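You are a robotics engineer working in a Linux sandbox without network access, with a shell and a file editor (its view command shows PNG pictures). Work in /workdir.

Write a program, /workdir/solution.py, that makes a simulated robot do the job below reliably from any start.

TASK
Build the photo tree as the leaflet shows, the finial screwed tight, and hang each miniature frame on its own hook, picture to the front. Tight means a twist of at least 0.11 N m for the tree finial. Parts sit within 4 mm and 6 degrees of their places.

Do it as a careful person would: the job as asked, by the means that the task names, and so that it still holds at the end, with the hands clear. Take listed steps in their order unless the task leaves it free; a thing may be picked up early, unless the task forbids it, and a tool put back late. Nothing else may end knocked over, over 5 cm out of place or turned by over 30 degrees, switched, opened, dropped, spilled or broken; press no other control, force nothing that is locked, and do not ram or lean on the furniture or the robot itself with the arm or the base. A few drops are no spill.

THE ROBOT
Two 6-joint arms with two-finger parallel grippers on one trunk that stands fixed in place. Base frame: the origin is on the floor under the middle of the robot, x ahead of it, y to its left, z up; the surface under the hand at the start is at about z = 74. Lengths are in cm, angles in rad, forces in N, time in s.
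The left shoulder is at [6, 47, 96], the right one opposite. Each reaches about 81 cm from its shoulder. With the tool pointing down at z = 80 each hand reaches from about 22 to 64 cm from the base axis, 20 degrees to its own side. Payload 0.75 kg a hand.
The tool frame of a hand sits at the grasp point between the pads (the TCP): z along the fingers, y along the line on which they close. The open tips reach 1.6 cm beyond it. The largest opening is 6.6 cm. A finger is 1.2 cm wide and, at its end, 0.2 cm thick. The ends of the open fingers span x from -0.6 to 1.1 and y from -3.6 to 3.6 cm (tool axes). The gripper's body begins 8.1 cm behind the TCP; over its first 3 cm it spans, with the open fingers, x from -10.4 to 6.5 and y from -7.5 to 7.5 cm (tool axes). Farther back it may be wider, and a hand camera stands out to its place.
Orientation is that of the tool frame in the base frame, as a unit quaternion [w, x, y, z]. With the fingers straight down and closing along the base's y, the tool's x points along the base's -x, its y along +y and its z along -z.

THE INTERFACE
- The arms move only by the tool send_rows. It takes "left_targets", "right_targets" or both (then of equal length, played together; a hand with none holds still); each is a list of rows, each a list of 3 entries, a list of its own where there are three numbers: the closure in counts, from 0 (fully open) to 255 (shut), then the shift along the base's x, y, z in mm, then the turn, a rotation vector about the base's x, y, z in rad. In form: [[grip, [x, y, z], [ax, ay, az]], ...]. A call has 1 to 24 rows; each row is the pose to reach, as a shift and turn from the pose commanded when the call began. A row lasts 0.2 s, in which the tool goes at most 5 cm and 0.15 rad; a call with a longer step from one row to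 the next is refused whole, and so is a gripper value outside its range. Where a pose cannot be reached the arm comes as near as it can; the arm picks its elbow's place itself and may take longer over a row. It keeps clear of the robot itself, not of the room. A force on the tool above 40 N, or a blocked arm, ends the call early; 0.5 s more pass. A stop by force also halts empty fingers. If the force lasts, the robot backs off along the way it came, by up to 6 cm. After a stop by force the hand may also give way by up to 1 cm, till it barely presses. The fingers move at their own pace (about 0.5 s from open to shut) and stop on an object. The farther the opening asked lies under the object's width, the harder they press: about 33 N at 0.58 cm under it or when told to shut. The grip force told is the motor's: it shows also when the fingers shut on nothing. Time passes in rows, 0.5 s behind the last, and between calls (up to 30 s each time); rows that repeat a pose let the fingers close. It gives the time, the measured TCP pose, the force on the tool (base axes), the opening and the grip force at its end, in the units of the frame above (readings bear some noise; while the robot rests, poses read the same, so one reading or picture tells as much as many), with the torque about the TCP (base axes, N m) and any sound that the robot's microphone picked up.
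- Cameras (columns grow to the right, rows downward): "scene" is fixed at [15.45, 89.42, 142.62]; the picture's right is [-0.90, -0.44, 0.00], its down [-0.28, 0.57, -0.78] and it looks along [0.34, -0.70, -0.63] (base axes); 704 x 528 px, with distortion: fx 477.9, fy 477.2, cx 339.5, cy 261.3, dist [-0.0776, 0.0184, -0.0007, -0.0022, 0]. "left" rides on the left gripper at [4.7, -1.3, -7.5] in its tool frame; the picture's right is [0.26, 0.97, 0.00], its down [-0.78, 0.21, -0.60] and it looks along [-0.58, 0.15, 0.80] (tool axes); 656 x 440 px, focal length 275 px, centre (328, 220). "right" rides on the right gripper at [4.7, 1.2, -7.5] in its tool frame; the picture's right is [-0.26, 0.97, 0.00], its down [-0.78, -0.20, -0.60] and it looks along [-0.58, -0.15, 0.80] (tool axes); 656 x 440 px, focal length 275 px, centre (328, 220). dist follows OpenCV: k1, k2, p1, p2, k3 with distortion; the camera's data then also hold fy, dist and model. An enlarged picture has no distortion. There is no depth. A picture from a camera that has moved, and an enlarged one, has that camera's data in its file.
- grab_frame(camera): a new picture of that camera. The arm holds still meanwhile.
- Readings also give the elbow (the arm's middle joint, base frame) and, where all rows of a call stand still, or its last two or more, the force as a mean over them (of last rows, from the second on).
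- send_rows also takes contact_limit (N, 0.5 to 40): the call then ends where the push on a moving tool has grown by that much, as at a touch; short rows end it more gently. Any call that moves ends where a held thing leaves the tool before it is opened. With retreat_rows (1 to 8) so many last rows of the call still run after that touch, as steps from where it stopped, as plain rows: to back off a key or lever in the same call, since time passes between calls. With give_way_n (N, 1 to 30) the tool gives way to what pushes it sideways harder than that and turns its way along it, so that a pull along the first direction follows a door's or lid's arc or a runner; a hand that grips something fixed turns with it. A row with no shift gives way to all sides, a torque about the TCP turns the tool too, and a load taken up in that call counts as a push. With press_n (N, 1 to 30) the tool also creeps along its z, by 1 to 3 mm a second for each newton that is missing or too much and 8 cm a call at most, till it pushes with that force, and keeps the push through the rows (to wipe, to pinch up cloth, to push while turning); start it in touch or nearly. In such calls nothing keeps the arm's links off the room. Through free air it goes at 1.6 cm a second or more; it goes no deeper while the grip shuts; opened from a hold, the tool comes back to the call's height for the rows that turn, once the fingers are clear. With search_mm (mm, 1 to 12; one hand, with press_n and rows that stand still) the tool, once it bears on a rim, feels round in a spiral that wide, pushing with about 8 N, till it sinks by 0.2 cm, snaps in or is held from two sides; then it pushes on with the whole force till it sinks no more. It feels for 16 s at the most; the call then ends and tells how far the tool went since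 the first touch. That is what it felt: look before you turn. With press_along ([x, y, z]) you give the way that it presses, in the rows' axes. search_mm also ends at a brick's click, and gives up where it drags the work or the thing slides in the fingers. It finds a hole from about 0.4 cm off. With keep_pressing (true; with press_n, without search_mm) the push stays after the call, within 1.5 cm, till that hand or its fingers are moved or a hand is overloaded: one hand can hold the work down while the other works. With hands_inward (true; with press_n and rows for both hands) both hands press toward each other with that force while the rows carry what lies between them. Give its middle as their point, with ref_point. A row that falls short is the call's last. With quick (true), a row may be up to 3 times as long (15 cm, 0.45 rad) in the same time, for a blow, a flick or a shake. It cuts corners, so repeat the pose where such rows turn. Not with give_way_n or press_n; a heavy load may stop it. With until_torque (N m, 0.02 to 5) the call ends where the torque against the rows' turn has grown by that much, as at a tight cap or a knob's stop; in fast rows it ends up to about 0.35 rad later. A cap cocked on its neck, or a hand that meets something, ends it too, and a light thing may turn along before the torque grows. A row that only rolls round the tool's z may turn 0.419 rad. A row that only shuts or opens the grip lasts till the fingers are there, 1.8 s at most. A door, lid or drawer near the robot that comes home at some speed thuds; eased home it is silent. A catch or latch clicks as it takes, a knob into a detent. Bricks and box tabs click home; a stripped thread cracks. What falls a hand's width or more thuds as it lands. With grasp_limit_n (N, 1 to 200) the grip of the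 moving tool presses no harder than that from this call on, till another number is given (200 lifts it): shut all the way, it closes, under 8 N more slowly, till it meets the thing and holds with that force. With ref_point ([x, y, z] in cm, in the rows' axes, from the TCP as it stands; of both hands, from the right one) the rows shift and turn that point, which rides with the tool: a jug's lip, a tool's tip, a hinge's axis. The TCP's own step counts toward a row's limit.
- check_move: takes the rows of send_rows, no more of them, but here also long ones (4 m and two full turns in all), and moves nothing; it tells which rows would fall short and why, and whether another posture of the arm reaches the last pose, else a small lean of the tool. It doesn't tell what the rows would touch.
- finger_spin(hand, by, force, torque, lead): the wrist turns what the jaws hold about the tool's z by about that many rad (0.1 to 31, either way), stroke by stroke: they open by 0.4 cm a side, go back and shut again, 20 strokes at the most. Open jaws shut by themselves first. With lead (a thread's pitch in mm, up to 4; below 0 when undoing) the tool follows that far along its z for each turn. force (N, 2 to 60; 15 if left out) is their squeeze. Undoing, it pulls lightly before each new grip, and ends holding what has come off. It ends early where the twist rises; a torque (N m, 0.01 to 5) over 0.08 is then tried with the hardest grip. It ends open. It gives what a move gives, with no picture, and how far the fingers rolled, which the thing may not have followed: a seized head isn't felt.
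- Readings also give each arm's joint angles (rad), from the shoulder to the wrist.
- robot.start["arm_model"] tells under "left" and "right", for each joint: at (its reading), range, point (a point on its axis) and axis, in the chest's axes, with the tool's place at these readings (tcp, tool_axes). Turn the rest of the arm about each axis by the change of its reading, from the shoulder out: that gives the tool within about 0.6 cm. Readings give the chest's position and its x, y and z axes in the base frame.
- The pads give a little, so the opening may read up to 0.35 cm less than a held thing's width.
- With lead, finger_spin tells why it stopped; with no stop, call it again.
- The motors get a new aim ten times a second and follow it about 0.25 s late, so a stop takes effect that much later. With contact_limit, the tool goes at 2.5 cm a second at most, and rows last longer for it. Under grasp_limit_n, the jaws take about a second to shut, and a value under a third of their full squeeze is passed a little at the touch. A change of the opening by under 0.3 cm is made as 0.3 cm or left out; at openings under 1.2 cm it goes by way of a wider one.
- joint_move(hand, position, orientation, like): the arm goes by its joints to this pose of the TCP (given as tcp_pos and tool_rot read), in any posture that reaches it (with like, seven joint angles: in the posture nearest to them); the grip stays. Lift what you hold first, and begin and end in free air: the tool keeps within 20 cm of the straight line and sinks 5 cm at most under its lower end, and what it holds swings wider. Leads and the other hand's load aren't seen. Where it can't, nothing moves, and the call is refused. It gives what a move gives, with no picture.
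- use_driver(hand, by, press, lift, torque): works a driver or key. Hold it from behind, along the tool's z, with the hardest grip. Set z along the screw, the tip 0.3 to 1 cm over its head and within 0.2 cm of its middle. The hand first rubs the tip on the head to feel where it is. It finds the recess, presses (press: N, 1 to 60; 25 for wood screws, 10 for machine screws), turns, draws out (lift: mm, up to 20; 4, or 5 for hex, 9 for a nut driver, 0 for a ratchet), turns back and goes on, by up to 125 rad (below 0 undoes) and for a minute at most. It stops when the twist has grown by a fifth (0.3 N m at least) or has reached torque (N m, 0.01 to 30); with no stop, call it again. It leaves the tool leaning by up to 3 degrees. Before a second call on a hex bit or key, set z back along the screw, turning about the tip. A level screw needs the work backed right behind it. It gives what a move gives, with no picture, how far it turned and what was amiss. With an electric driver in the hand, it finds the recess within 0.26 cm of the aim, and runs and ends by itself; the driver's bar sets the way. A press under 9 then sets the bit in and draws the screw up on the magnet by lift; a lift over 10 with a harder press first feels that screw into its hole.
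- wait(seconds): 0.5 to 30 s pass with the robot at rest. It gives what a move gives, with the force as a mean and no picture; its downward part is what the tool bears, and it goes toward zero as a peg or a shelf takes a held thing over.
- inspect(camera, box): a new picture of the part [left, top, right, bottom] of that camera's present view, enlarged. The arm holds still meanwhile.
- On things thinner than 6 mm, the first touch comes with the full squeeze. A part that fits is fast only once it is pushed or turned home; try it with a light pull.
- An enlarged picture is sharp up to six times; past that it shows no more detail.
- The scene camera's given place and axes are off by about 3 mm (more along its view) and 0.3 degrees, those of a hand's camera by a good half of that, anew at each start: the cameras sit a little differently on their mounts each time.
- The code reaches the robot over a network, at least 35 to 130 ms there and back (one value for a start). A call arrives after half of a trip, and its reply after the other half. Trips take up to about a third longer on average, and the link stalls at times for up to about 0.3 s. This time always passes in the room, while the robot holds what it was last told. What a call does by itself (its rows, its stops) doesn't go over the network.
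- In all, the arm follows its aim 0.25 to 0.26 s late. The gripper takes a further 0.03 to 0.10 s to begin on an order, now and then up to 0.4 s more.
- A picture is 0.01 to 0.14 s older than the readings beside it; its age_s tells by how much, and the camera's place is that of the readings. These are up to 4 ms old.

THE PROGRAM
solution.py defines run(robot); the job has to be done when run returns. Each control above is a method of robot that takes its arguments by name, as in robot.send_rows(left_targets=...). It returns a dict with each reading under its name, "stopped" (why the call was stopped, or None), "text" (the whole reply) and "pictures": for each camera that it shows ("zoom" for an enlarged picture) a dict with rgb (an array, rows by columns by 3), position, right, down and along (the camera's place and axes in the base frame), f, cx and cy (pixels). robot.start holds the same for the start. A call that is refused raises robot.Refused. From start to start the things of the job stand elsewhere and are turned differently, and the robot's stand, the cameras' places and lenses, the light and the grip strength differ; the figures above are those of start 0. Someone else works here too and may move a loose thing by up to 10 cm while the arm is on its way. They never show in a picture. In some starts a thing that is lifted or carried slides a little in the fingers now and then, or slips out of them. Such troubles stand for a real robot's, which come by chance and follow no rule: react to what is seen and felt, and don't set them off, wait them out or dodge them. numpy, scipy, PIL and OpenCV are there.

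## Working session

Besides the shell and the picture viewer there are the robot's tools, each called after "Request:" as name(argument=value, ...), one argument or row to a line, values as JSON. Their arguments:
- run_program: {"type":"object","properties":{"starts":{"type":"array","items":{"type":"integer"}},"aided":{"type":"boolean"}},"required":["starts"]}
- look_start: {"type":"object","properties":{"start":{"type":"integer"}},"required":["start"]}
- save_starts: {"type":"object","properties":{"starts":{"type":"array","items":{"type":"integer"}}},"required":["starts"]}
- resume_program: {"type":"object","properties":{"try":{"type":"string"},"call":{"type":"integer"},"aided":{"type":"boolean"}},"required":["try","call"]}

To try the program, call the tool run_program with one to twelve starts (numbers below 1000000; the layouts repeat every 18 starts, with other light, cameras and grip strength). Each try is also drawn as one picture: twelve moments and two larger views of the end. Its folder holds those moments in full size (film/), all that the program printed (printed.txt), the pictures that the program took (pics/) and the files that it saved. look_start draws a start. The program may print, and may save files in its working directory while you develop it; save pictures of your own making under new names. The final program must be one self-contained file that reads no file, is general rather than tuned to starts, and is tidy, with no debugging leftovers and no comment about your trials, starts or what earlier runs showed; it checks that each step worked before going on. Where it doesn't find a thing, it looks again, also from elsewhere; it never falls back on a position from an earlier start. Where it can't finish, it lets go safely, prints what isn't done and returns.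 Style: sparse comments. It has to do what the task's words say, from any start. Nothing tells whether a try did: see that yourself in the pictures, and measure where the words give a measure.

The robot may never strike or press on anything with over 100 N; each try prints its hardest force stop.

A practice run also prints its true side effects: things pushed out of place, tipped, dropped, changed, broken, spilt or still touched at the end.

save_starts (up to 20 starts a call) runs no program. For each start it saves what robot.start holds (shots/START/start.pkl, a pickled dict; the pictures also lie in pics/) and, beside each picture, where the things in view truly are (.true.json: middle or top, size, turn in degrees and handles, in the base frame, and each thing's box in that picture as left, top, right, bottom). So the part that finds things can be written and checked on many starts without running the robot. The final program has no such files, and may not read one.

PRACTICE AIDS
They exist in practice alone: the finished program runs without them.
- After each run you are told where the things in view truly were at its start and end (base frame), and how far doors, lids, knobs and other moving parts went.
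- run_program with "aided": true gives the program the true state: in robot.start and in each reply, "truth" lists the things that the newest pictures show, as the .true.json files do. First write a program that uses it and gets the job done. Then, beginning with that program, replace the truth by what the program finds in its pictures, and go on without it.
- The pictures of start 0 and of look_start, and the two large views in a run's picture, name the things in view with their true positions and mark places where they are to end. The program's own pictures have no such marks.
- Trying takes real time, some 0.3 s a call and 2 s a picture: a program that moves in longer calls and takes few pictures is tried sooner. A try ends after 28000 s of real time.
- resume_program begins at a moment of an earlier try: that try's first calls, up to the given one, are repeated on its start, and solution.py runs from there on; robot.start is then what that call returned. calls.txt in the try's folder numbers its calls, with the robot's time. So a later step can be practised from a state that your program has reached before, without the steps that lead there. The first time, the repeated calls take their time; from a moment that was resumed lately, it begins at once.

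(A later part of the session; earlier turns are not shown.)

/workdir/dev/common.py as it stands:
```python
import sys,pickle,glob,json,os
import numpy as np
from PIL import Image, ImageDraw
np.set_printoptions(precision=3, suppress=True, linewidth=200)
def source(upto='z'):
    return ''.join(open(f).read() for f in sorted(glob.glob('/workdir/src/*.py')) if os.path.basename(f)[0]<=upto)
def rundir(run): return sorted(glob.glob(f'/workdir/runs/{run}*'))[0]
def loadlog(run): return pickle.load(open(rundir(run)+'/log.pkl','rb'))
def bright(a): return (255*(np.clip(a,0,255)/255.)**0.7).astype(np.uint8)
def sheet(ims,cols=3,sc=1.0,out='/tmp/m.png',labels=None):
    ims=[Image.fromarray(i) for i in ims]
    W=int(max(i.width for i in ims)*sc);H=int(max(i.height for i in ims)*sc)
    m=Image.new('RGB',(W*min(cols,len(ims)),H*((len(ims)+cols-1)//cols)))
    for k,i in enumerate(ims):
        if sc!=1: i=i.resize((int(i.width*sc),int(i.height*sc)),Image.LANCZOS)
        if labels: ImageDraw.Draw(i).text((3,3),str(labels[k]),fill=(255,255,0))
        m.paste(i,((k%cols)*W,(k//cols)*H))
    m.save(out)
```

```bash
cd /workdir; cat src/j_job.py; cat dev/make.py dev/z_debug.py dev/fake.py
```

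```text
# ---------------------------------------------------------------- handling

SLIDE = np.array([0.25, 0.01, 0.25, 0.2 * DEG, 3 * DEG, 0.2 * DEG])


def close_to(thing, point, radius):
    """The points of a thing's surface near a point of its own, in base axes."""
    return apply(thing.T, thing.model.cloud[norm(thing.model.cloud - point) < radius])


class Handler(Finder):
    """Takes parts and sets them down, watching them as it does."""

    def watch(self, arm, points, wide=True):
        """Measure from where the arm is: the whole view, then the region round the points from both cameras."""
        if arm.held:
            arm.held.loosen(SLIDE, PINCH)
        seen = self.look(arm.camera) if wide else {}
        seen.update(self.look(arm.camera, points))
        if self.lens(self.scene).shows(points).mean() > 0.3:
            self.look(self.scene, points)
        return {thing: sight.match.mean() for thing, sight in seen.items()}

    def confirm(self, arm, part, grasp):
        centre = apply(grasp.T, PINCH)
        match = self.watch(arm, close_to(part, centre, 4.5)).get(part, 0)
        note("confirm", part.name, f"{match:.2f} doubt {part.doubt(arm, centre):.2f}")  #D
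        if match < 0.4:
            raise Missing(part)

    def grip(self, arm, part, grasp, way, back=BACK_OFF):
        """Close the hand on a part where it rests; `way` are the poses it is to have afterwards."""
        self.travel(arm, part.T @ grasp.T @ shift(z=-back), [T @ grasp.T for T in [part.T, *way]], grasp.wide)
        self.confirm(arm, part, grasp)
        arm.settle(part.T @ grasp.T @ shift(z=-2.4), 0.2, tries=2)
        self.confirm(arm, part, grasp)
        arm.settle(part.T @ grasp.T, 0.12)
        miss = gap(arm.T, part.T @ grasp.T)  #D
        arm.jaws(0)
        note("gripped", part.name, arm.opening, grasp.width, mm(miss))  #D
        if not -0.4 < arm.opening - grasp.width < 0.3:
            self.let_go(arm, grasp.wide)
            raise Missing(part)

    def take(self, arm, part, grasp, berth):
        self.grip(arm, part, grasp, berth.way, 2.6 if berth.kind == "stud" else BACK_OFF)
        part.pass_to(arm, spread(0.1, 0.1, 1.5, 1.5))
        arm.held, arm.grasp, tool = part, grasp, arm.T
        for d in berth.shifts:
            arm.line(pose(berth.owner.T[:3, :3] @ d) @ tool, 0.8)
        local = part.local  #D
        match = self.watch(arm, apply(part.T, part.model.points)).get(part, 0)
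        note("in hand", part.name, f"{match:.2f}", mm(gap(part.local, local)))  #D

    def let_go(self, arm, opening, back=BACK_OFF):
        arm.jaws(opening)
        arm.held = None
        arm.line(arm.T @ shift(z=-back))

    def leave(self, arm, berth, sigma):
        part = arm.held
        part.put(berth.owner, berth.seat, sigma)
        part.berth = berth
        self.let_go(arm, arm.grasp.wide, berth.back)
        match = self.watch(arm, apply(part.T, part.model.points)).get(part, 0)
        note("left", part.name, f"{match:.2f}", mm(gap(part.local, berth.seat)))  #D

    def tool_for(self, arm, berth, d):
        """The tool pose that holds the part shifted by d from its seat."""
        return berth.owner.T @ pose(d) @ berth.seat @ inv(arm.held.local)

    def approach(self, arm, berth):
        seated = self.tool_for(arm, berth, 0 * Z)
        self.travel(arm, self.tool_for(arm, berth, berth.shifts[-1]), [seated, seated @ shift(z=-berth.back)])

    def offset(self, arm, berth):
        return gap(inv(berth.owner.T) @ arm.held.T, berth.seat)

    def measure(self, arm, berth, point, wide=True):
        """Look at a point of the held part and at the place where it is to go."""
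        part, local = arm.held, arm.held.local
        points = np.vstack([close_to(part, point, 3.3), close_to(berth.owner, apply(berth.seat, point), 3.3)])
        match = self.watch(arm, points, wide)
        note("measure", f"{match.get(part, 0):.2f} {match.get(berth.owner, 0):.2f}", mm(self.offset(arm, berth)), "slid", mm(gap(part.local, local)), f"doubt {part.doubt(berth.owner, point):.3f}")  #D

    def sink(self, arm, berth, step=0.4):
        """Lower the part toward its seat till it stops."""
        stalls, height = 0, self.offset(arm, berth)[2]
        while stalls < 2 and height > -0.3:
            before = height
            arm.line(self.tool_for(arm, berth, Z * (height - step)), 0.4, touching=True)
            height = self.offset(arm, berth)[2]
            stalls = stalls + 1 + (height < 0.15) if before - height < 0.1 else 0
            note("  down", mm(self.offset(arm, berth)), arm.reply[arm.name + "_wrist_force"])  #D

    def insert(self, arm, berth, within=0.06):
        """Slide the held part down onto a tenon or into a slot."""
        part, depth = arm.held, berth.depth
        self.approach(arm, berth)
        self.measure(arm, berth, 0 * Z)
        for _ in range(5):
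            arm.settle(self.tool_for(arm, berth, Z * (depth + 0.45)), 0.15, part.local[:3, 3], 3)
            self.measure(arm, berth, 0 * Z, False)
            arm.settle(self.tool_for(arm, berth, Z * (depth + 0.15)), within, part.local[:3, 3], 8, (1, 1, 2.5))
            note("ready", mm(self.offset(arm, berth)))  #D
            self.sink(arm, berth)
            self.measure(arm, berth, 0 * Z, False)
            if self.offset(arm, berth)[2] < max(0.2, depth - 0.9):
                return
        raise Trouble(f"the {part.name} does not go in")

    def hang(self, arm, berth):
        part, bail = arm.held, Z * 6.5
        lift, out = np.array(berth.shifts)
        self.approach(arm, berth)
        self.measure(arm, berth, bail)
        for d, within in ((out + Y * 0.9, 0.15), (lift, 0.2), (Z * 0.25, 0.15)):
            arm.settle(self.tool_for(arm, berth, d), within, apply(part.local, bail), 4)
            self.measure(arm, berth, bail, False)

    def set_down(self, arm, berth):
        if berth.kind == "hook":
            self.hang(arm, berth)
            self.leave(arm, berth, spread(0.2, 0.1, 2, 5))
        else:
            self.insert(arm, berth)
            self.leave(arm, berth, spread(0.05, 0.15, 1.5, 3))


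# ---------------------------------------------------------------- the job

class Job(Handler):

    def plan(self, part, goals):
        holder = next((arm for arm in self.arms if arm.held is part), None)
        start = None if holder else self.berth_of(part)
        planner = Planner(self, part, holder)
        found = planner.plan(start, goals)
        if not found or found[-1] > 8:
            found = planner.plan(start, goals, self.stops_for(part), 4)
        return found

    def bring(self, part, goals):
        """Get the part into a hand that can put it at one of the goals. Returns that arm and goal."""
        for _ in range(10):
            found = self.plan(part, goals)
            if not found:
                raise Trouble(f"no way to handle the {part.name}")
            arm, grasp, berth, cost = found
            note("plan", part.name, arm.name, "goal" if berth in goals else (berth.kind, np.round(berth.T[:3, 3], 1)), np.round(grasp.T[:3, 1:3].T.ravel(), 2), f"{cost:.1f}")  #D
            if arm.held is not part:
                self.park(self.other(arm))
                self.take(arm, part, grasp, self.berth_of(part))
                snap(self, part.name + " in hand")  #D
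            elif berth in goals:
                return arm, berth
            else:
                self.set_down(arm, berth)
        raise Trouble(f"the {part.name} does not get to its place")

    def berth_of(self, part):
        if part.berth:
            return Berth(part.berth.kind, part.parent, part.local, part.berth.shifts)
        return Berth("table", self.table, inv(self.table.T) @ part.T, [Z * 3.0])

    def free_spots(self, part, count=50):
        room, spots = Room(self, self.left, [part]), []
        lying = pose(-Z * (part.model.points @ part.T[2, :3]).min(), part.T)
        rests = [np.eye(4)] + [lying] * (part.kind == "branch" and part.parent is None and tilt_of(part.T) > 40)
        for i in range(600):
            seat = shift(*RANDOM.uniform((-50, 5), (50, 36))) @ turn(Z, RANDOM.uniform(0, 360)) @ rests[i % len(rests)]
            if len(spots) < count and room.to_things(part.model, self.table.T @ seat, 2.5) >= 2.5:
                spots.append(Berth("table", self.table, seat, [Z * 3.0], 0.5))
        return spots

    def stops_for(self, part):
        """Where the part may wait for another grip."""
        board, turns = self.frame_board, (np.eye(4), turn(Z, 180))
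        if part.kind == "frame":
            stops = [hook(self.parts[name], side) for name, side in HOOKS.values()]
            stops += [peg(board, shift(*at, BOARD_TOP) @ R, 1.0, 0.5) for at in HOLDERS for R in turns]
            others = np.array([apply(t.T, t.model.centre) for t in self.things if t.kind == "frame" and t is not part])
            return [stop for stop in stops if norm(others - apply(stop.T, part.model.centre)).min() > 4]
        if part.kind == "plate":
            return [peg(board, shift(*PLATE_SPOT, BOARD_TOP) @ R, 0.8) for R in turns]
        return self.free_spots(part) + [stud(self.parts["threaded trunk"], "stud", 1)] * (part.kind == "finial")

    def goals_for(self, name):
        parts = self.parts
        if name in HOOKS:
            return [hook(parts[HOOKS[name][0]], HOOKS[name][1])]
        if name == "plate":
            return [peg(self.foot, shift(0, SLOT_Y, FOOT_TOP - SLOT_DEPTH), SLOT_DEPTH)]
        if name == "finial":
            return [stud(parts["threaded trunk"], "thread")]
        owner, height, depth = STACK[name]
        square = 90 * round((yaw_of(self.foot.T) - yaw_of(parts[owner].T)) / 90)
        turns = (0, 90, 180, 270) if parts[name].kind == "trunk" else (0,)
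        return [peg(parts[owner], shift(z=height) @ turn(Z, square + a), depth, 3 * (a > 0)) for a in turns]

    def rehearse(self, site, bound):
        """What the job would cost with the foot at this site. The steps that are most often cramped come first."""
        kept, whole = [(t, t.parent, t.local) for t in self.things], 0
        for name in ("finial", "plate", "threaded trunk", "middle", "long", *HOOKS):
            self.foot.local = site
            for earlier in ORDER[:ORDER.index(name)]:
                goal = self.goals_for(earlier)[0]
                self.parts[earlier].parent, self.parts[earlier].local = goal.owner, goal.seat
            found = self.plan(self.parts[name], self.goals_for(name))
            whole += found[-1] * (1.5 if name in ("finial", "plate") else 0.5) if found else 60
            for thing, parent, local in kept:
                thing.parent, thing.local = parent, local
            if whole > bound:
                break
        return whole

    def choose_site(self):
        """Where the foot should stand so that both arms reach what they have to."""
        room = Room(self, self.left, [t for t in self.things if t.kind != "board"])
        best, least = None, np.inf
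        for x, y, yaw in grid(np.arange(36.5, 47, 1.5), np.arange(4, 15, 2), (12, 20)):
            site = pose((x, y, TABLE)) @ turn(Z, yaw - 90)
            if (inv(self.table.T) @ site)[1, 3] > 7.3 and np.hypot(x - 6, y - 47) < 54 and room.to_things(FOOT, site, 1) > 0.9:
                cost = self.rehearse(site, least) + yaw / 5
                note("site", x, y, yaw, f"{cost:.1f}")  #D
                if cost < least:
                    best, least = site, cost
        return best

    def screw(self, arm, berth):
        part = arm.held
        self.approach(arm, berth)
        self.measure(arm, berth, 0 * Z)
        arm.settle(self.tool_for(arm, berth, Z * 1.45), 0.15, part.local[:3, 3], 3)
        self.measure(arm, berth, 0 * Z, False)
        arm.settle(self.tool_for(arm, berth, Z * 1.15), 0.05, part.local[:3, 3], 8, (1, 1, 2.5))
        self.sink(arm, berth, 0.25)
        self.measure(arm, berth, 0 * Z, False)
        snap(self, "on stud")  #D
        for _ in range(3):
            arm.read(self.robot.finger_spin(hand=arm.name, by=25, torque=0.15, lead=1.0, force=20))
            note(arm.reply["text"], mm(self.offset(arm, berth)))  #D
        self.leave(arm, berth, spread(0.05, 0.3, 1, 0.1))

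    def drag(self, goal):
        """Slide the foot by its tenon toward the goal. It is too heavy to lift."""
        foot, heading = self.foot, unit(gap(goal, self.foot.T)[:3])
        grasps = [Grasp(Z * 2.85, c, -Z, p, 0.9, abs(p) / 30 - abs(heading @ foot.T[:3, :3] @ c))
                  for c in around(Z, X, 90) for p in range(-40, 41, 10)]
        _, arm, grasp = min(((g.cost + (a.strain(foot.T @ g.T) + np.minimum(a.strain(goal @ g.T), 9)).min(), a, g)
                             for a in self.arms for g in grasps), key=lambda option: option[0])
        self.park(self.other(arm))
        self.grip(arm, foot, grasp, [goal])
        foot.pass_to(arm, spread(0.1, 0.01, 0.1, 1))
        try:
            for _ in range(3):
                d = gap(goal, foot.T) * (1, 1, 1, 0, 0, 1)
                if norm(d[:2]) > 0.4:
                    arm.line(nudged(foot.T, d) @ inv(foot.local), 0.8, touching=True)
                    note("drag", mm(gap(foot.T, goal)), arm.reply[arm.name + "_wrist_force"], arm.opening)  #D
            arm.slack_off()
        finally:
            doubt = spread(0.4, 0.03, 0.05, 3) if arm.opening > 0.5 else spread(2, 0.03, 0.05, 10)
            foot.put(None, pose(np.r_[foot.T[:2, 3], TABLE], levelled(foot.T)), doubt)
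            self.let_go(arm, grasp.wide)
            self.watch(arm, apply(foot.T, foot.model.points))
            note("foot", mm(gap(foot.T, goal)))  #D

    def place_foot(self):
        self.site = self.choose_site() if self.site is None else self.site
        for _ in range(4):
            d = gap(self.site, self.foot.T)
            if norm(d[:2]) < 0.8 and abs(d[5]) < 4 * DEG:
                return
            self.drag(self.site)

    def mount(self, name):
        arm, berth = self.bring(self.parts[name], self.goals_for(name))
        if berth.kind == "thread":
            self.screw(arm, berth)
        else:
            self.set_down(arm, berth)

    def build(self):
        if not self.parts:
            self.survey()
            self.done, self.site = [], None
        for name in ["foot", *ORDER]:
            for _ in range(4 if name == "foot" else 1):
                if name not in self.done:
                    snap(self, name)  #D
                    try:
                        self.place_foot() if name == "foot" else self.mount(name)
                        self.done.append(name)
                    except Stopped as trouble:
                        note("TROUBLE", repr(trouble))  #D
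                        if name != "foot":
                            raise
        for arm in self.arms:
            self.park(arm)


def run(robot):
    Job(robot).build()
# make.py [layout] [RUN:CALL] [extra.py]
import sys,base64; sys.path.insert(0,'/workdir/dev')
from common import *
def truth(s):
    out={}
    for k in (s,s+18):
        for f in glob.glob(f'/workdir/shots/{k}/pics/*.true.json'):
            for t in json.load(open(f))['things']: out.setdefault(t['name'],{a:t[a] for a in('centre','yaw','tilt')})
    if 'miniature board' not in out:
        spots=dict(zip(("purple", "red", "green", "blue", "yellow", "white"),[(x,y) for y in (1.05,9.57) for x in (-8.33,0,8.33)]))
        n=next(n for n in spots if n+' miniature frame' in out); t=out[n+' miniature frame']; a=np.radians(t['yaw']); x,y=spots[n]
        out['miniature board']=dict(centre=[float(t['centre'][0]-x*np.cos(a)+y*np.sin(a)),float(t['centre'][1]-x*np.sin(a)-y*np.cos(a)),74.8],yaw=t['yaw'],tilt=0)
    return out
def build(extra=''):
    return source()+open('/workdir/dev/z_debug.py').read()+extra
def snapshot(spec):
    run,call=spec.split(':'); return pickle.load(open(rundir(run)+'/fits.pkl','rb'))[2][int(call)]
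if __name__=='__main__':
    extra=''
    for f in sys.argv[1:]:
        if f.isdigit(): L=int(f); extra+=f'\n_LAYOUT={L}\nTRUTH={{{L}:{truth(L)!r}}}\n'
        if ':' in f: extra+=f'\n_BASE={f.split(":")[1]}\n_SNAP={base64.b64encode(snapshot(f))!r}\n'
        if f.endswith('.py'): extra+=open(f).read()
    open('/workdir/solution.py','w').write(build(extra))


import pickle as _pk, traceback as _tb, time as _time, io as _io, zlib as _z, base64 as _b64
_LOG, _NOTES, _FITS, _SNAPS = [], [], {}, {}
_BASE, _SNAP, _VERBOSE, _PICS = 0, None, False, [0]
def note(*a):
    s = f"[{_BASE + len(_LOG)}] " + " ".join(str(x) for x in a)
    _NOTES.append(s)
    if _VERBOSE: print(s)
def mm(d): return np.round(np.asarray(d) / spread(0.1, 0.1, 1, 1), 1)
np.set_printoptions(precision=2, suppress=True, linewidth=200)
def LAYOUT(robot): return robot.start["_layout"] if "_layout" in robot.start else _LAYOUT
def _named():
    out = {}
    for k, v in globals().items():
        if isinstance(v, Model) or (isinstance(v, type) and v.__module__ == Model.__module__): out[k] = v
        if k in ("BRANCHES", "FRAMES"): out.update({k + n: m for n, m in v.items()})
    return out
def _dump(job):
    ids = {id(v): k for k, v in _named().items()}; ids[id(job.robot)] = "robot"
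    class P(_pk.Pickler):
        def persistent_id(s, o): return ids.get(id(o)) or ("none" if isinstance(o, (Model, Picture)) else None)
    for a in job.arms: a.reply = {k: v for k, v in a.reply.items() if k != "pictures"}
    f = _io.BytesIO(); P(f).dump(job); return _z.compress(f.getvalue())
def _load(data, robot):
    names = dict(_named(), robot=robot, none=None)
    class U(_pk.Unpickler):
        def persistent_load(s, k): return names[k]
    return U(_io.BytesIO(_z.decompress(data))).load()
def snap(job, label=""):
    _SNAPS[_BASE + len(_LOG)] = _dump(job); note("SNAP", label)
class _Rec:
    def __init__(s, r): s._r = r; s.start = r.start; s.Refused = r.Refused
    def __getattr__(s, name):
        f = getattr(s._r, name)
        def call(**k):
            out = f(**k)
            d = dict(out)
            if d.get("pictures"):
                _PICS[0] += 1
                for c in d["pictures"].values(): c["call"] = _BASE + len(_LOG) + 1; c["index"] = _PICS[0]
                d["pictures"] = {n: {a: b for a, b in c.items() if a != "rgb"} for n, c in d["pictures"].items()}
            _LOG.append((name, k, d))
            return out
        return call
_fit = fit
def fit(belief, picture, *a, **k):
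    S = _fit(belief, picture, *a, **k)
    _FITS[_BASE + len(_LOG)] = (_PICS[0], picture.eye.name, [(t.name, picture.project(apply(t.T, s.P))[0].astype(np.float32), s.match.astype(np.float16)) for t, s in S.items()])
    return S
def _script(job): job.build()
_run = run
def run(robot):
    t = _time.time()
    try:
        if _SNAP: _script(_load(_b64.b64decode(_SNAP), _Rec(robot)))
        else: _run(_Rec(robot))
    except Exception:
        note(_tb.format_exc()[-1500:]); print(_tb.format_exc()[-300:])
    finally:
        _pk.dump((robot.start, _LOG), open("log.pkl", "wb"))
        _pk.dump((_BASE, _FITS, _SNAPS), open("fits.pkl", "wb"))
        open("notes.txt", "w").write("\n".join(_NOTES) + "\n")
        print("calls", len(_LOG), "wall", round(_time.time() - t), "cpu", round(_time.process_time()))
# an ideal robot without pictures, for trying plans offline
import sys,time; sys.path.insert(0,'/workdir/dev')
from make import *
exec(build()); TRUTH={s:truth(s) for s in range(18)}; _VERBOSE=True; snap=lambda *a:0
class Fake:
    class Refused(Exception): pass
    def __init__(s,st):
        s.start=pickle.load(open(f'/workdir/shots/{st}/start.pkl','rb')); s.start['_layout']=st%18; s.r=dict(s.start); s.rows=0; s.calls=0
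    def send_rows(s,left_targets=None,right_targets=None,**k):
        h='left' if left_targets else 'right'; rows=left_targets or right_targets; a=getattr(s.job,h); assert len(rows)<=24
        last=np.zeros(6); s.calls+=1; s.rows+=len(rows)
        for r in rows:
            d=np.r_[np.array(r[1])/10,r[2]]; assert norm((d-last)[:3])<5 and norm(rotvec(rot(d[3:])@rot(last[3:]).T))<0.15; last=d
        aim=s.aims[-1]; sag,band=a.play(a.q); q=a.q
        for _ in range(3): sag,band=a.play(q); q=np.clip(a.q,aim+sag-0.85*band,aim+sag+0.85*band)
        T=a.chain(q)[0]; s.r=dict(s.r); s.r[h+'_joint angles']=np.insert(q,2,0); s.r[h+'_tcp_pos']=T[:3,3]; s.r[h+'_tool_rot']=np.roll(Rotation.from_matrix(T[:3,:3]).as_quat(),1)
        s.r[h+'_grip_width']=max(np.interp(rows[-1][0],COUNTS[1][::-1],COUNTS[0][::-1]),s.width if rows[-1][0]==255 else 0); s.r['stopped']=None; s.r['text']=''
        return s.r
    def joint_move(s,hand,like,**k): s.aims=[np.delete(like,2)]; return s.send_rows(**{hand+'_targets':[[getattr(s.job,hand).count,[0,0,0],[0,0,0]]]})
    def finger_spin(s,**k): s.r["text"]=""; return s.r
_send=Arm.send
def send(a,aims,**k): a.robot.aims=aims; _send(a,aims,**k)
Arm.send=send
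class Good:
    match=np.ones(3)
class Dry(Job):
    def look(s,*a,**k): return {t:Good for t in s.things}
    def calibrate(s,*a): pass
    def grip(s,arm,part,grasp,*a): s.robot.width=grasp.width; Job.grip(s,arm,part,grasp,*a)
def dry(st):
    r=Fake(st); r.job=Dry(r); t=time.time()
    try: r.job.build()
    except Trouble as e: print('TROUBLE',st,repr(e))
    print(st,'calls',r.calls,'rows',r.rows,'cpu',round(time.time()-t))
    return r.job
if __name__=='__main__':
    for st in sys.argv[1:]: dry(int(st))
```

View /workdir/start0/pics/000_scene.png

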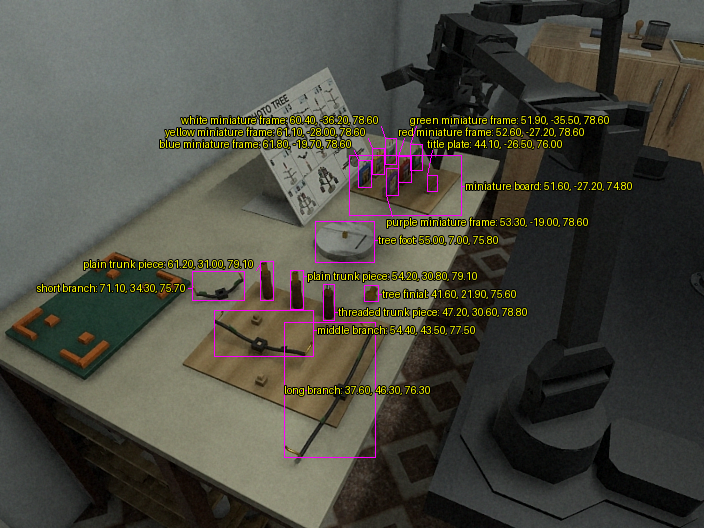

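```bash
cd /workdir; cat dev/x_spin2.py dev/x_spin.py dev/common.py dev/show.py dev/calls.py; cat runs/024_start4/notes.txt | cut -c1-200 | head -60
```

```text
def _script(job):
    arm = job.left; part = arm.held; berth = job.goals_for("finial")[0]
    def tell(s):
        r = arm.reply; note(s, r["t"], arm.q[5].round(3), np.round(arm.slack * 1000), arm.opening, r["left_wrist_force"], r["left_ft_torque"], r["stopped"], [l for l in r["text"].split("\n") if not l.startswith(("left_", "right", "chest", "t:", "left j", "truth"))])
    def truth():
        r = job.robot.grab_frame(camera="scene")
        t = r.get("truth"); t = t["things"] if isinstance(t, dict) and "things" in t else t
        note([(x["name"][:9], x["yaw"], x["centre"][2]) for x in t if "frame" not in x["name"] and "board" not in x["name"]])
        return t
    note([x for x in truth() if "finial" in x["name"]])
    for k in range(19):
        try: arm.roll(0.2, 0.07)
        except Stopped: pass
        tell("turned")
        if k>9: truth()
        pass
    for k in range(6):
        arm.roll(-0.2, 0.07); tell("back"); truth()

def _script(job):
    arm = job.left; part = arm.held; berth = job.goals_for("finial")[0]
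    q = min((arm.angles(job.tool_for(arm, berth, 0 * Z))), key=lambda q: abs(q[3]))
    berth.seat = berth.seat @ turn(Z, (2.3 * arm.side - q[5]) * arm.side / DEG)
    job.approach(arm, berth)
    job.measure(arm, berth, 0 * Z)
    for k in range(4):
        arm.settle(job.tool_for(arm, berth, Z * 1.45), 0.15, part.local[:3, 3], 3)
        job.measure(arm, berth, 0 * Z, False)
        arm.settle(job.tool_for(arm, berth, Z * 1.15), 0.05, part.local[:3, 3], 8, (1, 1, 2.5))
        note("ready", mm(job.offset(arm, berth)))
        job.sink(arm, berth, 0.35)
        job.measure(arm, berth, 0 * Z, False)
        if job.offset(arm, berth)[2] < 0.75: break
    snap(job, "on stud")
    def tell(s):
        r = arm.reply; note(s, r["t"], arm.q, np.round(arm.slack * 1000), arm.opening, r["left_grip_force"], r["left_wrist_force"], r["left_ft_torque"], r["stopped"], [l for l in r["text"].split("\n") if not l.startswith(("left_", "right", "chest", "t:", "left j"))], mm(job.offset(arm, berth)))
    for k in range(8):
        try:
            arm.roll(4.6, 0.2, until_torque=0.06)
        except Stopped:
            tell("stop"); snap(job, "stop"); break
        tell("turned")
        arm.jaws(3.3)
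        arm.roll(-4.6)
        part.loosen(spread(0.05, 0.15, 0.5, 0.1))
        job.measure(arm, berth, 0 * Z, False)
        arm.jaws(0)
        tell("shut")
        snap(job, "stroke")
    job.measure(arm, berth, 0 * Z)
import sys,pickle,glob,json,os
import numpy as np
from PIL import Image, ImageDraw
np.set_printoptions(precision=3, suppress=True, linewidth=200)
def source(upto='z'):
    return ''.join(open(f).read() for f in sorted(glob.glob('/workdir/src/*.py')) if os.path.basename(f)[0]<=upto)
def rundir(run): return sorted(glob.glob(f'/workdir/runs/{run}*'))[0]
def loadlog(run): return pickle.load(open(rundir(run)+'/log.pkl','rb'))
def bright(a): return (255*(np.clip(a,0,255)/255.)**0.7).astype(np.uint8)
def sheet(ims,cols=3,sc=1.0,out='/tmp/m.png',labels=None):
    ims=[Image.fromarray(i) for i in ims]
    W=int(max(i.width for i in ims)*sc);H=int(max(i.height for i in ims)*sc)
    m=Image.new('RGB',(W*min(cols,len(ims)),H*((len(ims)+cols-1)//cols)))
    for k,i in enumerate(ims):
        if sc!=1: i=i.resize((int(i.width*sc),int(i.height*sc)),Image.LANCZOS)
        if labels: ImageDraw.Draw(i).text((3,3),str(labels[k]),fill=(255,255,0))
        m.paste(i,((k%cols)*W,(k//cols)*H))
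    m.save(out)
# show.py RUN calls... : pictures of these calls with the fitted edges (env C columns, S scale, R=1 raw)
import sys; sys.path.insert(0,'/workdir/dev')
from common import *
import cv2
def numbers(args):
    out=[]
    for a in args: out+=list(range(int(a.split('-')[0]),int(a.split('-')[-1])+1))
    return out
def pictures(run):
    d=rundir(run); base,fits,_=pickle.load(open(d+'/fits.pkl','rb')); _,log=loadlog(run)
    files=sorted(glob.glob(d+'/pics/*.png'),key=lambda f:int(os.path.basename(f).split('_')[0]))
    calls=[base+i+1 for i,e in enumerate(log) if e[2].get('pictures')]
    return dict(zip(calls,files[len(files)-len(calls):])),fits
if __name__=='__main__':
    files,fits=pictures(sys.argv[1]); ims=[]
    for c in numbers(sys.argv[2:]):
        if c not in files: continue
        rgb=np.array(Image.open(files[c]).convert('RGB'))
        im=np.ascontiguousarray((255*(rgb/max(np.percentile(rgb,99.5),60)).clip(0,1)**0.7).astype(np.uint8)); text=str(c)
        if c in fits and not os.environ.get('R'):
            for name,u,m in fits[c][2]:
                text+=f' {name[:3]}{float(m.mean()):.2f}'
                for v,k in zip(np.round(u).astype(int),m): cv2.circle(im,(int(v[0]),int(v[1])),1,(0,255,0) if k>0.4 else (255,0,255),-1)
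        cv2.putText(im,text,(3,14),0,0.45,(255,255,0),1); ims.append(im)
    sheet(ims,cols=int(os.environ.get('C',2)),sc=float(os.environ.get('S',1)))
import sys; sys.path.insert(0,'/workdir/dev')
from common import *
from show import numbers
base=pickle.load(open(rundir(sys.argv[1])+'/fits.pkl','rb'))[0]; _,log=loadlog(sys.argv[1])
for c in numbers(sys.argv[2:]):
    if not 0<=c-base-1<len(log): continue
    n,k,r=log[c-base-1]
    if n in('inspect','grab_frame'): print(c,n,k['camera']); continue
    h='left' if 'left_targets' in k or k.get('hand')=='left' else 'right'; rows=k.get(h+'_targets')
    print(c,n,h,f"t{r['t']}",(len(rows),rows[-1][0],np.round(rows[-1][1],1).tolist(),np.round(rows[-1][2],2).tolist()) if rows else k,{a:b for a,b in k.items() if 'targets' not in a} if rows else '','p',r[h+'_tcp_pos'],'F',r[h+'_wrist_force'],'M',r[h+'_ft_torque'],'w',r[h+'_grip_width'],r[h+'_grip_force'],r['stopped'] or '')
    if os.environ.get('T'): print(r['text'])
[408] [('plain tru', -87.0, 88.0), ('long bran', -83.0, 84.0), ('plain tru', -83.0, 80.5), ('middle br', -87.0, 91.5), ('threaded ', -90.0, 95.2), ('short bra', -91.0, 99.0), ('title pla', -78.0, 76.6
[408] [{'name': 'tree finial', 'centre': [36.3, 4.2, 100.0], 'size': [2.6, 2.6, 3.0], 'yaw': -77.0, 'tilt': 0, 'foot_top_z': [98.5, 101.5]}]
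[409] turned 689.4 2.066 [  1.  16. -13.   2.  -1. -14.] 2.44 [-10.1, 14.3, -0.4] [-0.16, 0.01, 0.04] None []
[410] turned 691.0 1.866 [  1.  14.  -9.   5.  -6. -14.] 2.44 [-11.2, 15.1, 0.5] [-0.13, -0.07, 0.04] None []
[411] turned 692.6 1.67 [  1.  15. -11.   5.  -1. -18.] 2.44 [4.2, -4.1, 6.4] [0.08, 0.18, 0.03] None []
[412] turned 694.3 1.468 [  1.  14.  -9.   6.  -2. -16.] 2.44 [-2.5, 4.6, 0.9] [-0.12, -0.02, 0.01] None []
[413] turned 695.9 1.265 [  1.  16. -13.   7.   3. -13.] 2.44 [6.1, -6.9, 8.8] [0.15, 0.14, 0.03] None []
[414] turned 697.5 1.068 [  0.  21. -22.   9.  10. -16.] 2.44 [14.5, -18.5, 17.3] [0.34, 0.25, 0.03] None []
[415] turned 699.2 0.871 [  0.  21. -23.   9.  11. -19.] 2.44 [15.2, -18.8, 15.9] [0.45, 0.03, 0.1] None []
[416] turned 700.8 0.67 [  0.  23. -25.   9.  14. -18.] 2.44 [0.5, 0.0, 4.6] [0.15, -0.07, 0.2] None []
[417] turned 702.5 0.483 [  0.  23. -27.   9.  16. -31.] 2.44 [-2.0, 3.4, 2.9] [0.07, -0.13, 0.21] None []
[418] turned 704.1 0.286 [  0.  24. -27.   9.  17. -34.] 2.44 [0.4, -1.4, 4.3] [0.23, -0.1, 0.38] None []
[419] turned 705.7 0.087 [  1.  23. -27.   5.  17. -36.] 2.44 [-1.5, 3.2, 2.1] [0.04, -0.1, 0.42] None []
[420] [('plain tru', -102.0, 88.0), ('long bran', -90.0, 84.0), ('plain tru', -88.0, 80.5), ('middle br', -105.0, 91.5), ('threaded ', -114.0, 95.2), ('short bra', -116.0, 99.0), ('title pla', -79.0, 
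[421] turned 707.5 -0.112 [  1.  23. -27.   5.  17. -36.] 2.44 [0.4, -1.1, 4.3] [0.04, 0.13, 0.4] None []
[422] [('plain tru', -102.0, 88.0), ('long bran', -90.0, 84.0), ('plain tru', -88.0, 80.5), ('middle br', -105.0, 91.5), ('threaded ', -114.0, 95.2), ('short bra', -115.0, 99.0), ('title pla', -79.0, 
[423] turned 709.3 -0.311 [  0.  25. -32.   4.  24. -37.] 2.44 [14.9, -19.4, 16.7] [0.25, 0.27, 0.41] None []
[424] [('plain tru', -102.0, 88.0), ('long bran', -90.0, 84.0), ('plain tru', -88.0, 80.5), ('middle br', -105.0, 91.5), ('threaded ', -114.0, 95.2), ('short bra', -115.0, 99.0), ('title pla', -79.0, 
[425] turned 711.1 -0.517 [  1.  26. -33.   2.  25. -31.] 2.44 [-2.0, 2.1, 1.4] [0.0, -0.16, 0.36] None []
[426] [('plain tru', -101.0, 88.0), ('long bran', -90.0, 84.0), ('plain tru', -88.0, 80.5), ('middle br', -104.0, 91.5), ('threaded ', -112.0, 95.2), ('short bra', -113.0, 99.0), ('title pla', -79.0, 
[427] turned 712.9 -0.709 [  1.  26. -34.   2.  24. -39.] 2.44 [-7.2, 8.7, 0.0] [-0.25, -0.07, 0.47] None []
[428] [('plain tru', -103.0, 88.0), ('long bran', -91.0, 84.0), ('plain tru', -89.0, 80.5), ('middle br', -107.0, 91.5), ('threaded ', -116.0, 95.2), ('short bra', -117.0, 99.0), ('title pla', -79.0, 
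[429] turned 714.8 -0.915 [  2.  25. -34.  -2.  23. -33.] 2.44 [-5.5, 6.3, -0.9] [-0.23, -0.09, 0.42] None []
[430] [('plain tru', -102.0, 88.0), ('long bran', -90.0, 84.0), ('plain tru', -88.0, 80.5), ('middle br', -105.0, 91.5), ('threaded ', -113.0, 95.2), ('short bra', -115.0, 99.0), ('title pla', -79.0, 
[431] turned 716.6 -1.122 [  2.  26. -36.  -2.  23. -26.] 2.44 [-5.4, 6.7, -0.3] [-0.11, -0.19, 0.33] None []
[432] [('plain tru', -100.0, 88.0), ('long bran', -89.0, 84.0), ('plain tru', -87.0, 80.5), ('middle br', -103.0, 91.5), ('threaded ', -111.0, 95.2), ('short bra', -112.0, 99.0), ('title pla', -79.0, 
[433] turned 718.4 -1.312 [  3.  26. -37.  -3.  26. -36.] 2.44 [11.2, -14.9, 11.7] [0.11, 0.18, 0.42] None []
[434] [('plain tru', -102.0, 88.0), ('long bran', -91.0, 84.0), ('plain tru', -89.0, 80.5), ('middle br', -106.0, 91.5), ('threaded ', -115.0, 95.2), ('short bra', -116.0, 99.0), ('title pla', -79.0, 
[435] turned 720.2 -1.517 [  3.  25. -34.  -4.  17. -31.] 2.44 [-5.4, 5.6, 0.0] [0.3, 0.13, 0.35] None []
[436] [('plain tru', -101.0, 88.0), ('long bran', -90.0, 84.0), ('plain tru', -88.0, 80.5), ('middle br', -105.0, 91.5), ('threaded ', -113.0, 95.2), ('short bra', -114.0, 99.0), ('title pla', -79.0, 
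[437] back 721.9 -1.34 [  4.  26. -36.  -5.  20.  -8.] 2.44 [12.1, -16.1, 14.3] [0.4, 0.21, 0.09] None []
[438] [('plain tru', -94.0, 88.0), ('long bran', -87.0, 84.0), ('plain tru', -85.0, 80.5), ('middle br', -98.0, 91.5), ('threaded ', -102.0, 95.2), ('short bra', -103.0, 99.0), ('title pla', -79.0, 76
[439] back 723.9 -1.145 [  2.  26. -36.  -3.  23.  -4.] 2.44 [0.6, -2.0, 5.1] [0.01, -0.03, -0.01] None []
[440] [('plain tru', -87.0, 88.0), ('long bran', -84.0, 84.0), ('plain tru', -83.0, 80.5), ('middle br', -89.0, 91.5), ('threaded ', -91.0, 95.2), ('short bra', -92.0, 99.0), ('title pla', -79.0, 76.6
[441] back 725.7 -0.942 [  2.  26. -36.  -3.  22.  -6.] 2.44 [5.2, -5.6, 7.7] [0.23, 0.13, -0.04] None []
[442] [('plain tru', -81.0, 88.0), ('long bran', -83.0, 84.0), ('plain tru', -82.0, 80.5), ('middle br', -82.0, 91.5), ('threaded ', -79.0, 95.2), ('short bra', -81.0, 99.0), ('title pla', -79.0, 76.6
[443] back 727.5 -0.745 [  1.  26. -36.  -2.  24.  -3.] 2.44 [-1.9, 4.2, 0.6] [-0.21, -0.08, -0.02] None []
[444] [('plain tru', -73.0, 88.0), ('long bran', -78.0, 84.0), ('plain tru', -78.0, 80.5), ('middle br', -74.0, 91.5), ('threaded ', -68.0, 95.2), ('short bra', -70.0, 99.0), ('title pla', -79.0, 76.6
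[445] back 729.3 -0.553 [  0.  28. -39.  -2.  25.   5.] 2.44 [4.6, -7.3, 5.7] [0.14, 0.08, -0.11] None []
[446] [('plain tru', -65.0, 88.0), ('long bran', -73.0, 84.0), ('plain tru', -73.0, 80.5), ('middle br', -65.0, 91.5), ('threaded ', -57.0, 95.2), ('short bra', -59.0, 99.0), ('title pla', -79.0, 76.6
[447] back 731.1 -0.36 [ -1.  29. -41.  -1.  28.  12.] 2.44 [0.0, -0.9, 3.4] [-0.12, -0.03, -0.31] None []
[448] [('plain tru', -58.0, 88.0), ('long bran', -70.0, 84.0), ('plain tru', -70.0, 80.5), ('middle br', -57.0, 91.5), ('threaded ', -47.0, 95.2), ('short bra', -48.0, 99.0), ('title pla', -79.0, 76.6
```

```bash
cd /workdir; for r in 020 021 022 023; do echo == $r; cut -c1-230 runs/${r}_start4/notes.txt | grep -v SNAP | head -40; done
```

```text
== 020

== 021
[350] measure 0.73 0.71 [ 1.7 -1.2 25.6 -0.1  1.3  0.3] slid [ 0.2 -0.  -0.2  0.  -0.2 -0.1] doubt 0.059
[352] measure 0.77 0.72 [-0.3 -0.5 14.7  0.1 -0.2  0.1] slid [ 0.1 -0.  -0.1  0.   0.1 -0.1] doubt 0.066
[354]   down [ 0.8 -0.8  9.9 -0.3 -0.1 -0.1] [-15.4, 21.9, -8.5]
[355]   down [-0.3  0.7 10.   0.2 -0.1 -0. ] [18.7, -24.0, 11.3]
[356]   down [ 0.2 -0.3  9.9  0.2 -0.6 -0.1] [17.2, -21.3, 12.3]
[357] measure 0.77 0.67 [ 0.3 -0.4  9.6  0.3 -0.5  0.1] slid [ 0.   0.  -0.  -0.  -0.1 -0.2] doubt 0.064
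[358] 595.4 [ 0.92  0.74  0.45  0.04  1.98 -2.45] 6.58 [11.0, -15.4, 5.8] [0.03, 0.13, -0.02] ['chest axes: [[1.0, 0.0, 0.0], [0.0, 1.0, 0.0], [0.0, 0.0, 1.0]]', 'stopped: the force on the tool changed by as much as was asked; the
[360] measure 0.16 0.07 [ -2.3   1.1  43.2   0.5  -2.1 107.8] slid [ 2.5 -0.  -2.  -0.1  1.2  0. ] doubt 0.090
[361] 600.6 [ 0.92  0.7   0.52  0.04  1.94 -2.45] 0.0 [11.7, -14.5, 6.6] [0.04, 0.11, 0.0] ['chest axes: [[1.0, 0.0, 0.0], [0.0, 1.0, 0.0], [0.0, 0.0, 1.0]]', 'fingers rolled: 0.0', 'strokes: 0', 'stopped: the jaws are shut, and h
[363] measure 0.19 0.08 [ -2.8   0.9  44.8   0.4  -3.7 107.8] slid [ 0.2  0.6 -0.9  0.1  0.7  0. ] doubt 0.349
[364] 603.7 [ 0.92  0.7   0.52  0.04  1.94 -2.45] 0.0 [9.9, -13.2, 4.8] [0.02, 0.12, -0.02] ['chest axes: [[1.0, 0.0, 0.0], [0.0, 1.0, 0.0], [0.0, 0.0, 1.0]]', 'fingers rolled: 0.0', 'strokes: 0', 'stopped: the jaws are shut, and 
[366] measure 0.31 0.04 [ -1.3   1.8  45.9   1.4  -6.  107.8] slid [ 1.7  1.  -0.8  0.4  2.1 -0. ] doubt 0.250
== 022
[350] measure 0.72 0.70 [ 1.8 -1.3 26.3 -0.3  1.1  0.3] slid [ 0.2 -0.  -0.2 -0.  -0.  -0. ] doubt 0.058
[353] measure 0.73 0.74 [ 0.   0.2 15.2  0.2 -0.1 -0.1] slid [ 0.1 -0.  -0.2  0.1 -0.1 -0. ] doubt 0.064
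[355] ready [-0.4 -0.1 11.6  0.  -0.2  0.1]
[356]   down [-1.6 -0.6  5.9 -0.3  0.6 -0.1] [5.1, -4.3, 5.8]
[357]   down [-0.9  0.3  5.5  0.2 -0.3 -0.2] [16.8, -22.2, 11.6]
[358]   down [-1.1  0.   5.5  0.1 -0.  -0.1] [-15.1, 19.9, -5.1]
[359] measure 0.75 0.67 [-1.   0.1  5.8  0.  -0.2 -0.1] slid [ 0.1 -0.  -0.1  0.   0.1  0.1] doubt 0.062
[361] turned 563.4 [ 0.93  0.68  0.68  0.04  1.82 -2.33] [ 1. 25. -8. -2.  1. -5.] 2.44 30.2 [-11.8, 15.3, -4.3] [-0.34, -0.3, 0.06] None [] [-0.3 -0.6  4.5  0.5  0.  96.9]
[364] measure 0.72 0.82 [-1.  -0.2  3.2 -0.1  0.  -0.3] slid [-0.2 -0.8 -4.6  0.3  0.6  0.1] doubt 0.065
[365] shut 569.9 [0.93 0.69 0.68 0.03 1.82 2.26] [ 0. 15. -8.  2. -4.  3.] 2.34 29.1 [-7.2, 8.7, 0.0] [0.03, 0.07, 0.01] None [] [-0.9 -0.2  2.8 -0.1  0.  -0.2]
[367] turned 580.1 [ 0.93  0.69  0.68  0.04  1.82 -2.33] [  3.  15. -13.  -1.  -2.  -6.] 2.29 30.1 [-15.4, 20.9, -4.9] [-0.18, -0.32, 0.11] None [] [-2.7  0.   2.1  1.7  0.7 96.9]
[370] measure 0.76 0.74 [-1.  -0.1  4.5  0.1 -0.2  0. ] slid [ 0.4  0.3  0.1  0.2  0.  -0.1] doubt 0.070
[371] shut 586.8 [0.93 0.7  0.68 0.03 1.83 2.26] [ 2. 13. -5.  1. -6. -2.] 2.34 30.7 [-14.2, 19.3, -3.4] [-0.27, -0.15, 0.02] None [] [-0.9 -0.   4.3  0.  -0.2  0.1]
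[373] turned 596.3 [ 0.93  0.69  0.69  0.04  1.82 -2.33] [  3.  19. -21.   1.   6.  -6.] 2.31 29.8 [-11.0, 17.1, -0.1] [-0.14, -0.08, 0.06] None [] [-1.9  0.6  2.6  1.8  0.4 96.9]
[376] measure 0.75 0.70 [-0.9 -0.1  3.3  0.2 -0.1 -0.2] slid [ 0.2  0.2  1.4  0.  -0.1  0.2] doubt 0.072
[377] shut 602.8 [0.93 0.7  0.67 0.03 1.83 2.26] [ 3. 14. -5.  1. -4. -1.] 2.42 30.4 [-9.3, 13.4, -0.2] [-0.1, 0.0, -0.03] None [] [-0.7 -0.   3.2  0.2 -0.1 -0.1]
[379] turned 612.7 [ 0.93  0.69  0.69  0.04  1.81 -2.33] [  2.  21. -19.  -3.  10.  -7.] 2.42 30.0 [-11.9, 15.0, -1.8] [-0.29, -0.26, 0.05] None [] [-0.3 -0.   2.9  1.4  0.2 96.6]
[382] measure 0.77 0.71 [-1.2 -0.1  2.5  0.2 -0.2 -0.5] slid [-0.9 -0.5  0.7 -0.1 -0.   0.1] doubt 0.069
[383] shut 619.0 [0.93 0.69 0.69 0.03 1.82 2.26] [ -0.  19. -17.   1.   3.  -0.] 2.47 29.9 [-6.9, 8.5, 1.1] [0.03, 0.12, 0.01] None [] [-1.2 -0.3  2.2  0.2 -0.2 -0.5]
[385] turned 629.3 [ 0.93  0.69  0.69  0.04  1.81 -2.34] [  1.  18. -17.  -4.   9.  -7.] 2.47 29.8 [-7.6, 10.2, -0.8] [-0.33, -0.32, 0.06] None [] [-0.5 -1.   1.6  1.3  0.2 96.4]
[388] measure 0.73 0.75 [-1.1 -0.1  2.1  0.4 -0.  -0.2] slid [ 0.4  0.7  0.1  0.2 -0.1 -0.2] doubt 0.069
[389] shut 635.8 [0.93 0.7  0.67 0.03 1.83 2.26] [ 2. 11. -3.  2. -5. -1.] 2.44 30.3 [-13.9, 19.0, -3.1] [-0.31, -0.16, -0.01] None [] [-1.   0.3  1.8  0.4  0.  -0.1]
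[391] turned 646.5 [ 0.93  0.69  0.69  0.04  1.81 -2.33] [  2.  21. -25.  -4.  16. -11.] 2.44 29.8 [7.7, -8.8, 7.0] [0.11, -0.05, 0.12] None [] [ 0.3 -0.6  1.1  1.4  0.2 96.8]
[394] measure 0.76 0.71 [-1.2 -0.2  1.2  0.1 -0.1 -0.4] slid [-0.4 -0.6  1.2 -0.2  0.1  0.1] doubt 0.069
[395] shut 653.1 [0.93 0.69 0.68 0.03 1.82 2.26] [  1.  15. -11.   0.  -2.  -3.] 2.44 30.2 [-7.7, 8.9, -0.5] [0.0, 0.03, -0.05] None [] [-1.2 -0.3  0.9  0.1 -0.  -0.3]
[397] turned 664.2 [ 0.93  0.68  0.7   0.04  1.8  -2.33] [  2.  25. -31.  -3.  20. -15.] 2.44 30.1 [3.0, -5.9, 6.2] [0.02, -0.13, 0.1] None [] [-0.4 -0.4  0.4  1.1 -0.2 96.8]
[400] measure 0.73 0.77 [-0.9 -0.   0.4  0.4 -0.5 -0.5] slid [0.7 0.7 0.4 0.3 0.4 0. ] doubt 0.070
[401] shut 670.7 [0.93 0.7  0.67 0.03 1.83 2.26] [ 1. 12. -8.  3. -4. -5.] 2.44 29.8 [7.5, -10.2, 10.5] [0.22, 0.18, -0.02] None [] [-0.9 -0.3 -0.   0.3 -0.5 -0.2]
[403] turned 681.0 [ 0.93  0.68  0.7   0.04  1.8  -2.33] [  2.  26. -34.  -5.  18. -12.] 2.44 30.3 [-5.2, 4.8, 0.7] [-0.3, -0.35, 0.1] None [] [-0.  -0.7 -0.4  1.7 -0.2 96.6]
[406] measure 0.68 0.75 [-1.2 -0.1 -0.9  0.3 -0.1 -0.4] slid [ 0.2 -0.9  1.6 -0.1 -0.4  0. ] doubt 0.107
[407] shut 687.6 [0.93 0.69 0.68 0.03 1.82 2.26] [  1.  18. -16.   2.  -2.  -5.] 2.44 30.0 [-8.4, 10.7, 0.2] [-0.07, -0.03, 0.0] None [] [-1.1 -0.1 -1.1  0.4 -0.  -0.3]
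[409] measure 0.41 0.57 [ 0.  -0.8  0.3 -0.8 -2.4 -0.3] slid [ 1.3  0.3 -1.  -0.1  2.6 -0.1] doubt 0.057
== 023
[408] [('long bran', -83.0, 84.0), ('plain tru', -83.0, 80.5), ('middle br', -87.0, 91.5), ('threaded ', -90.0, 95.2), ('short bra', -91.0, 99.0), ('title pla', -78.0, 76.6), ('tree fini', -77.0, 100.0), ('tree foot', -78.0, 75.8)
[408] [{'name': 'tree finial', 'centre': [36.3, 4.2, 100.0], 'size': [2.6, 2.6, 3.0], 'yaw': -77.0, 'tilt': 0, 'foot_top_z': [98.5, 101.5]}]
[409] turned 689.4 2.066 [  1.  16. -13.   2.  -1. -14.] 2.44 [-10.1, 14.3, -0.4] [-0.16, 0.01, 0.04] None []
[410] [('long bran', -83.0, 84.0), ('plain tru', -83.0, 80.5), ('middle br', -87.0, 91.5), ('threaded ', -91.0, 95.2), ('short bra', -92.0, 99.0), ('title pla', -78.0, 76.6), ('tree fini', -87.0, 100.0), ('tree foot', -78.0, 75.8)
[411] turned 691.1 1.866 [  1.  14.  -9.   4.  -5. -14.] 2.44 [-11.9, 16.1, -0.1] [-0.18, -0.06, 0.03] None []
[412] [('long bran', -83.0, 84.0), ('plain tru', -83.0, 80.5), ('middle br', -87.0, 91.5), ('threaded ', -92.0, 95.2), ('short bra', -93.0, 99.0), ('title pla', -78.0, 76.6), ('tree fini', -99.0, 100.0), ('tree foot', -78.0, 75.8)
[413] turned 692.9 1.665 [  1.  14. -10.   5.  -1. -13.] 2.44 [5.0, -5.8, 7.2] [0.1, 0.19, 0.03] None []
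[414] [('long bran', -83.0, 84.0), ('plain tru', -83.0, 80.5), ('middle br', -87.0, 91.5), ('threaded ', -92.0, 95.2), ('short bra', -93.0, 99.0), ('title pla', -78.0, 76.6), ('tree fini', -110.0, 100.0), ('tree foot', -78.0, 75.8
[415] turned 694.7 1.468 [  1.  14. -10.   6.  -1. -16.] 2.44 [-3.7, 6.2, 0.9] [-0.2, -0.06, 0.01] None []
[416] [('long bran', -83.0, 84.0), ('plain tru', -83.0, 80.5), ('middle br', -87.0, 91.5), ('threaded ', -92.0, 95.2), ('short bra', -93.0, 99.0), ('title pla', -78.0, 76.6), ('tree fini', -122.0, 100.0), ('tree foot', -78.0, 75.8
[417] turned 696.5 1.264 [  1.  14. -10.   8.  -1. -12.] 2.44 [4.1, -4.2, 6.6] [0.06, 0.11, 0.04] None []
[418] [('long bran', -83.0, 84.0), ('plain tru', -83.0, 80.5), ('middle br', -88.0, 91.5), ('threaded ', -92.0, 95.2), ('short bra', -93.0, 99.0), ('title pla', -78.0, 76.6), ('tree fini', -133.0, 100.0), ('tree foot', -78.0, 75.8
[419] turned 698.3 1.066 [  1.  18. -16.   8.   5. -14.] 2.44 [-7.6, 10.4, 0.6] [-0.12, -0.33, 0.08] None []
[420] [('long bran', -83.0, 84.0), ('plain tru', -83.0, 80.5), ('middle br', -88.0, 91.5), ('threaded ', -92.0, 95.2), ('short bra', -93.0, 99.0), ('title pla', -78.0, 76.6), ('tree fini', -145.0, 100.0), ('tree foot', -78.0, 75.8
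[421] turned 700.1 0.873 [  0.  21. -23.   9.  11. -21.] 2.44 [16.0, -19.3, 16.4] [0.35, 0.22, 0.08] None []
[422] [('long bran', -84.0, 84.0), ('plain tru', -83.0, 80.5), ('middle br', -91.0, 91.5), ('threaded ', -96.0, 95.2), ('short bra', -97.0, 99.0), ('title pla', -78.0, 76.6), ('tree fini', -156.0, 100.0), ('tree foot', -78.0, 75.8
[423] turned 701.9 0.677 [  0.  23. -25.   9.  13. -25.] 2.44 [-1.7, 1.2, 3.4] [0.1, -0.1, 0.18] None []
[424] [('long bran', -85.0, 84.0), ('plain tru', -84.0, 80.5), ('middle br', -95.0, 91.5), ('threaded ', -101.0, 95.2), ('short bra', -102.0, 99.0), ('title pla', -78.0, 76.6), ('tree fini', -167.0, 100.0), ('tree foot', -79.0, 75
[425] turned 703.7 0.475 [  1.  23. -25.   9.  13. -23.] 2.44 [0.0, 0.2, 4.9] [0.15, -0.08, 0.22] None []
[426] [('long bran', -87.0, 84.0), ('plain tru', -86.0, 80.5), ('middle br', -99.0, 91.5), ('threaded ', -107.0, 95.2), ('short bra', -108.0, 99.0), ('title pla', -78.0, 76.6), ('tree fini', -179.0, 100.0), ('tree foot', -79.0, 75
[427] turned 705.5 0.283 [  0.  22. -25.   9.  14. -31.] 2.44 [-3.2, 3.3, 1.0] [0.08, -0.16, 0.38] None []
[428] [('long bran', -89.0, 84.0), ('plain tru', -87.0, 80.5), ('middle br', -103.0, 91.5), ('threaded ', -111.0, 95.2), ('short bra', -112.0, 99.0), ('title pla', -79.0, 76.6), ('tree fini', 171.0, 100.0), ('tree foot', -79.0, 75
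[429] turned 707.3 0.091 [  0.  22. -25.   7.  14. -39.] 2.44 [4.2, -3.8, 6.7] [0.17, 0.21, 0.4] None []
[430] [('long bran', -90.0, 84.0), ('plain tru', -88.0, 80.5), ('middle br', -105.0, 91.5), ('threaded ', -114.0, 95.2), ('short bra', -116.0, 99.0), ('title pla', -79.0, 76.6), ('tree fini', 162.0, 100.0), ('tree foot', -79.0, 75
```

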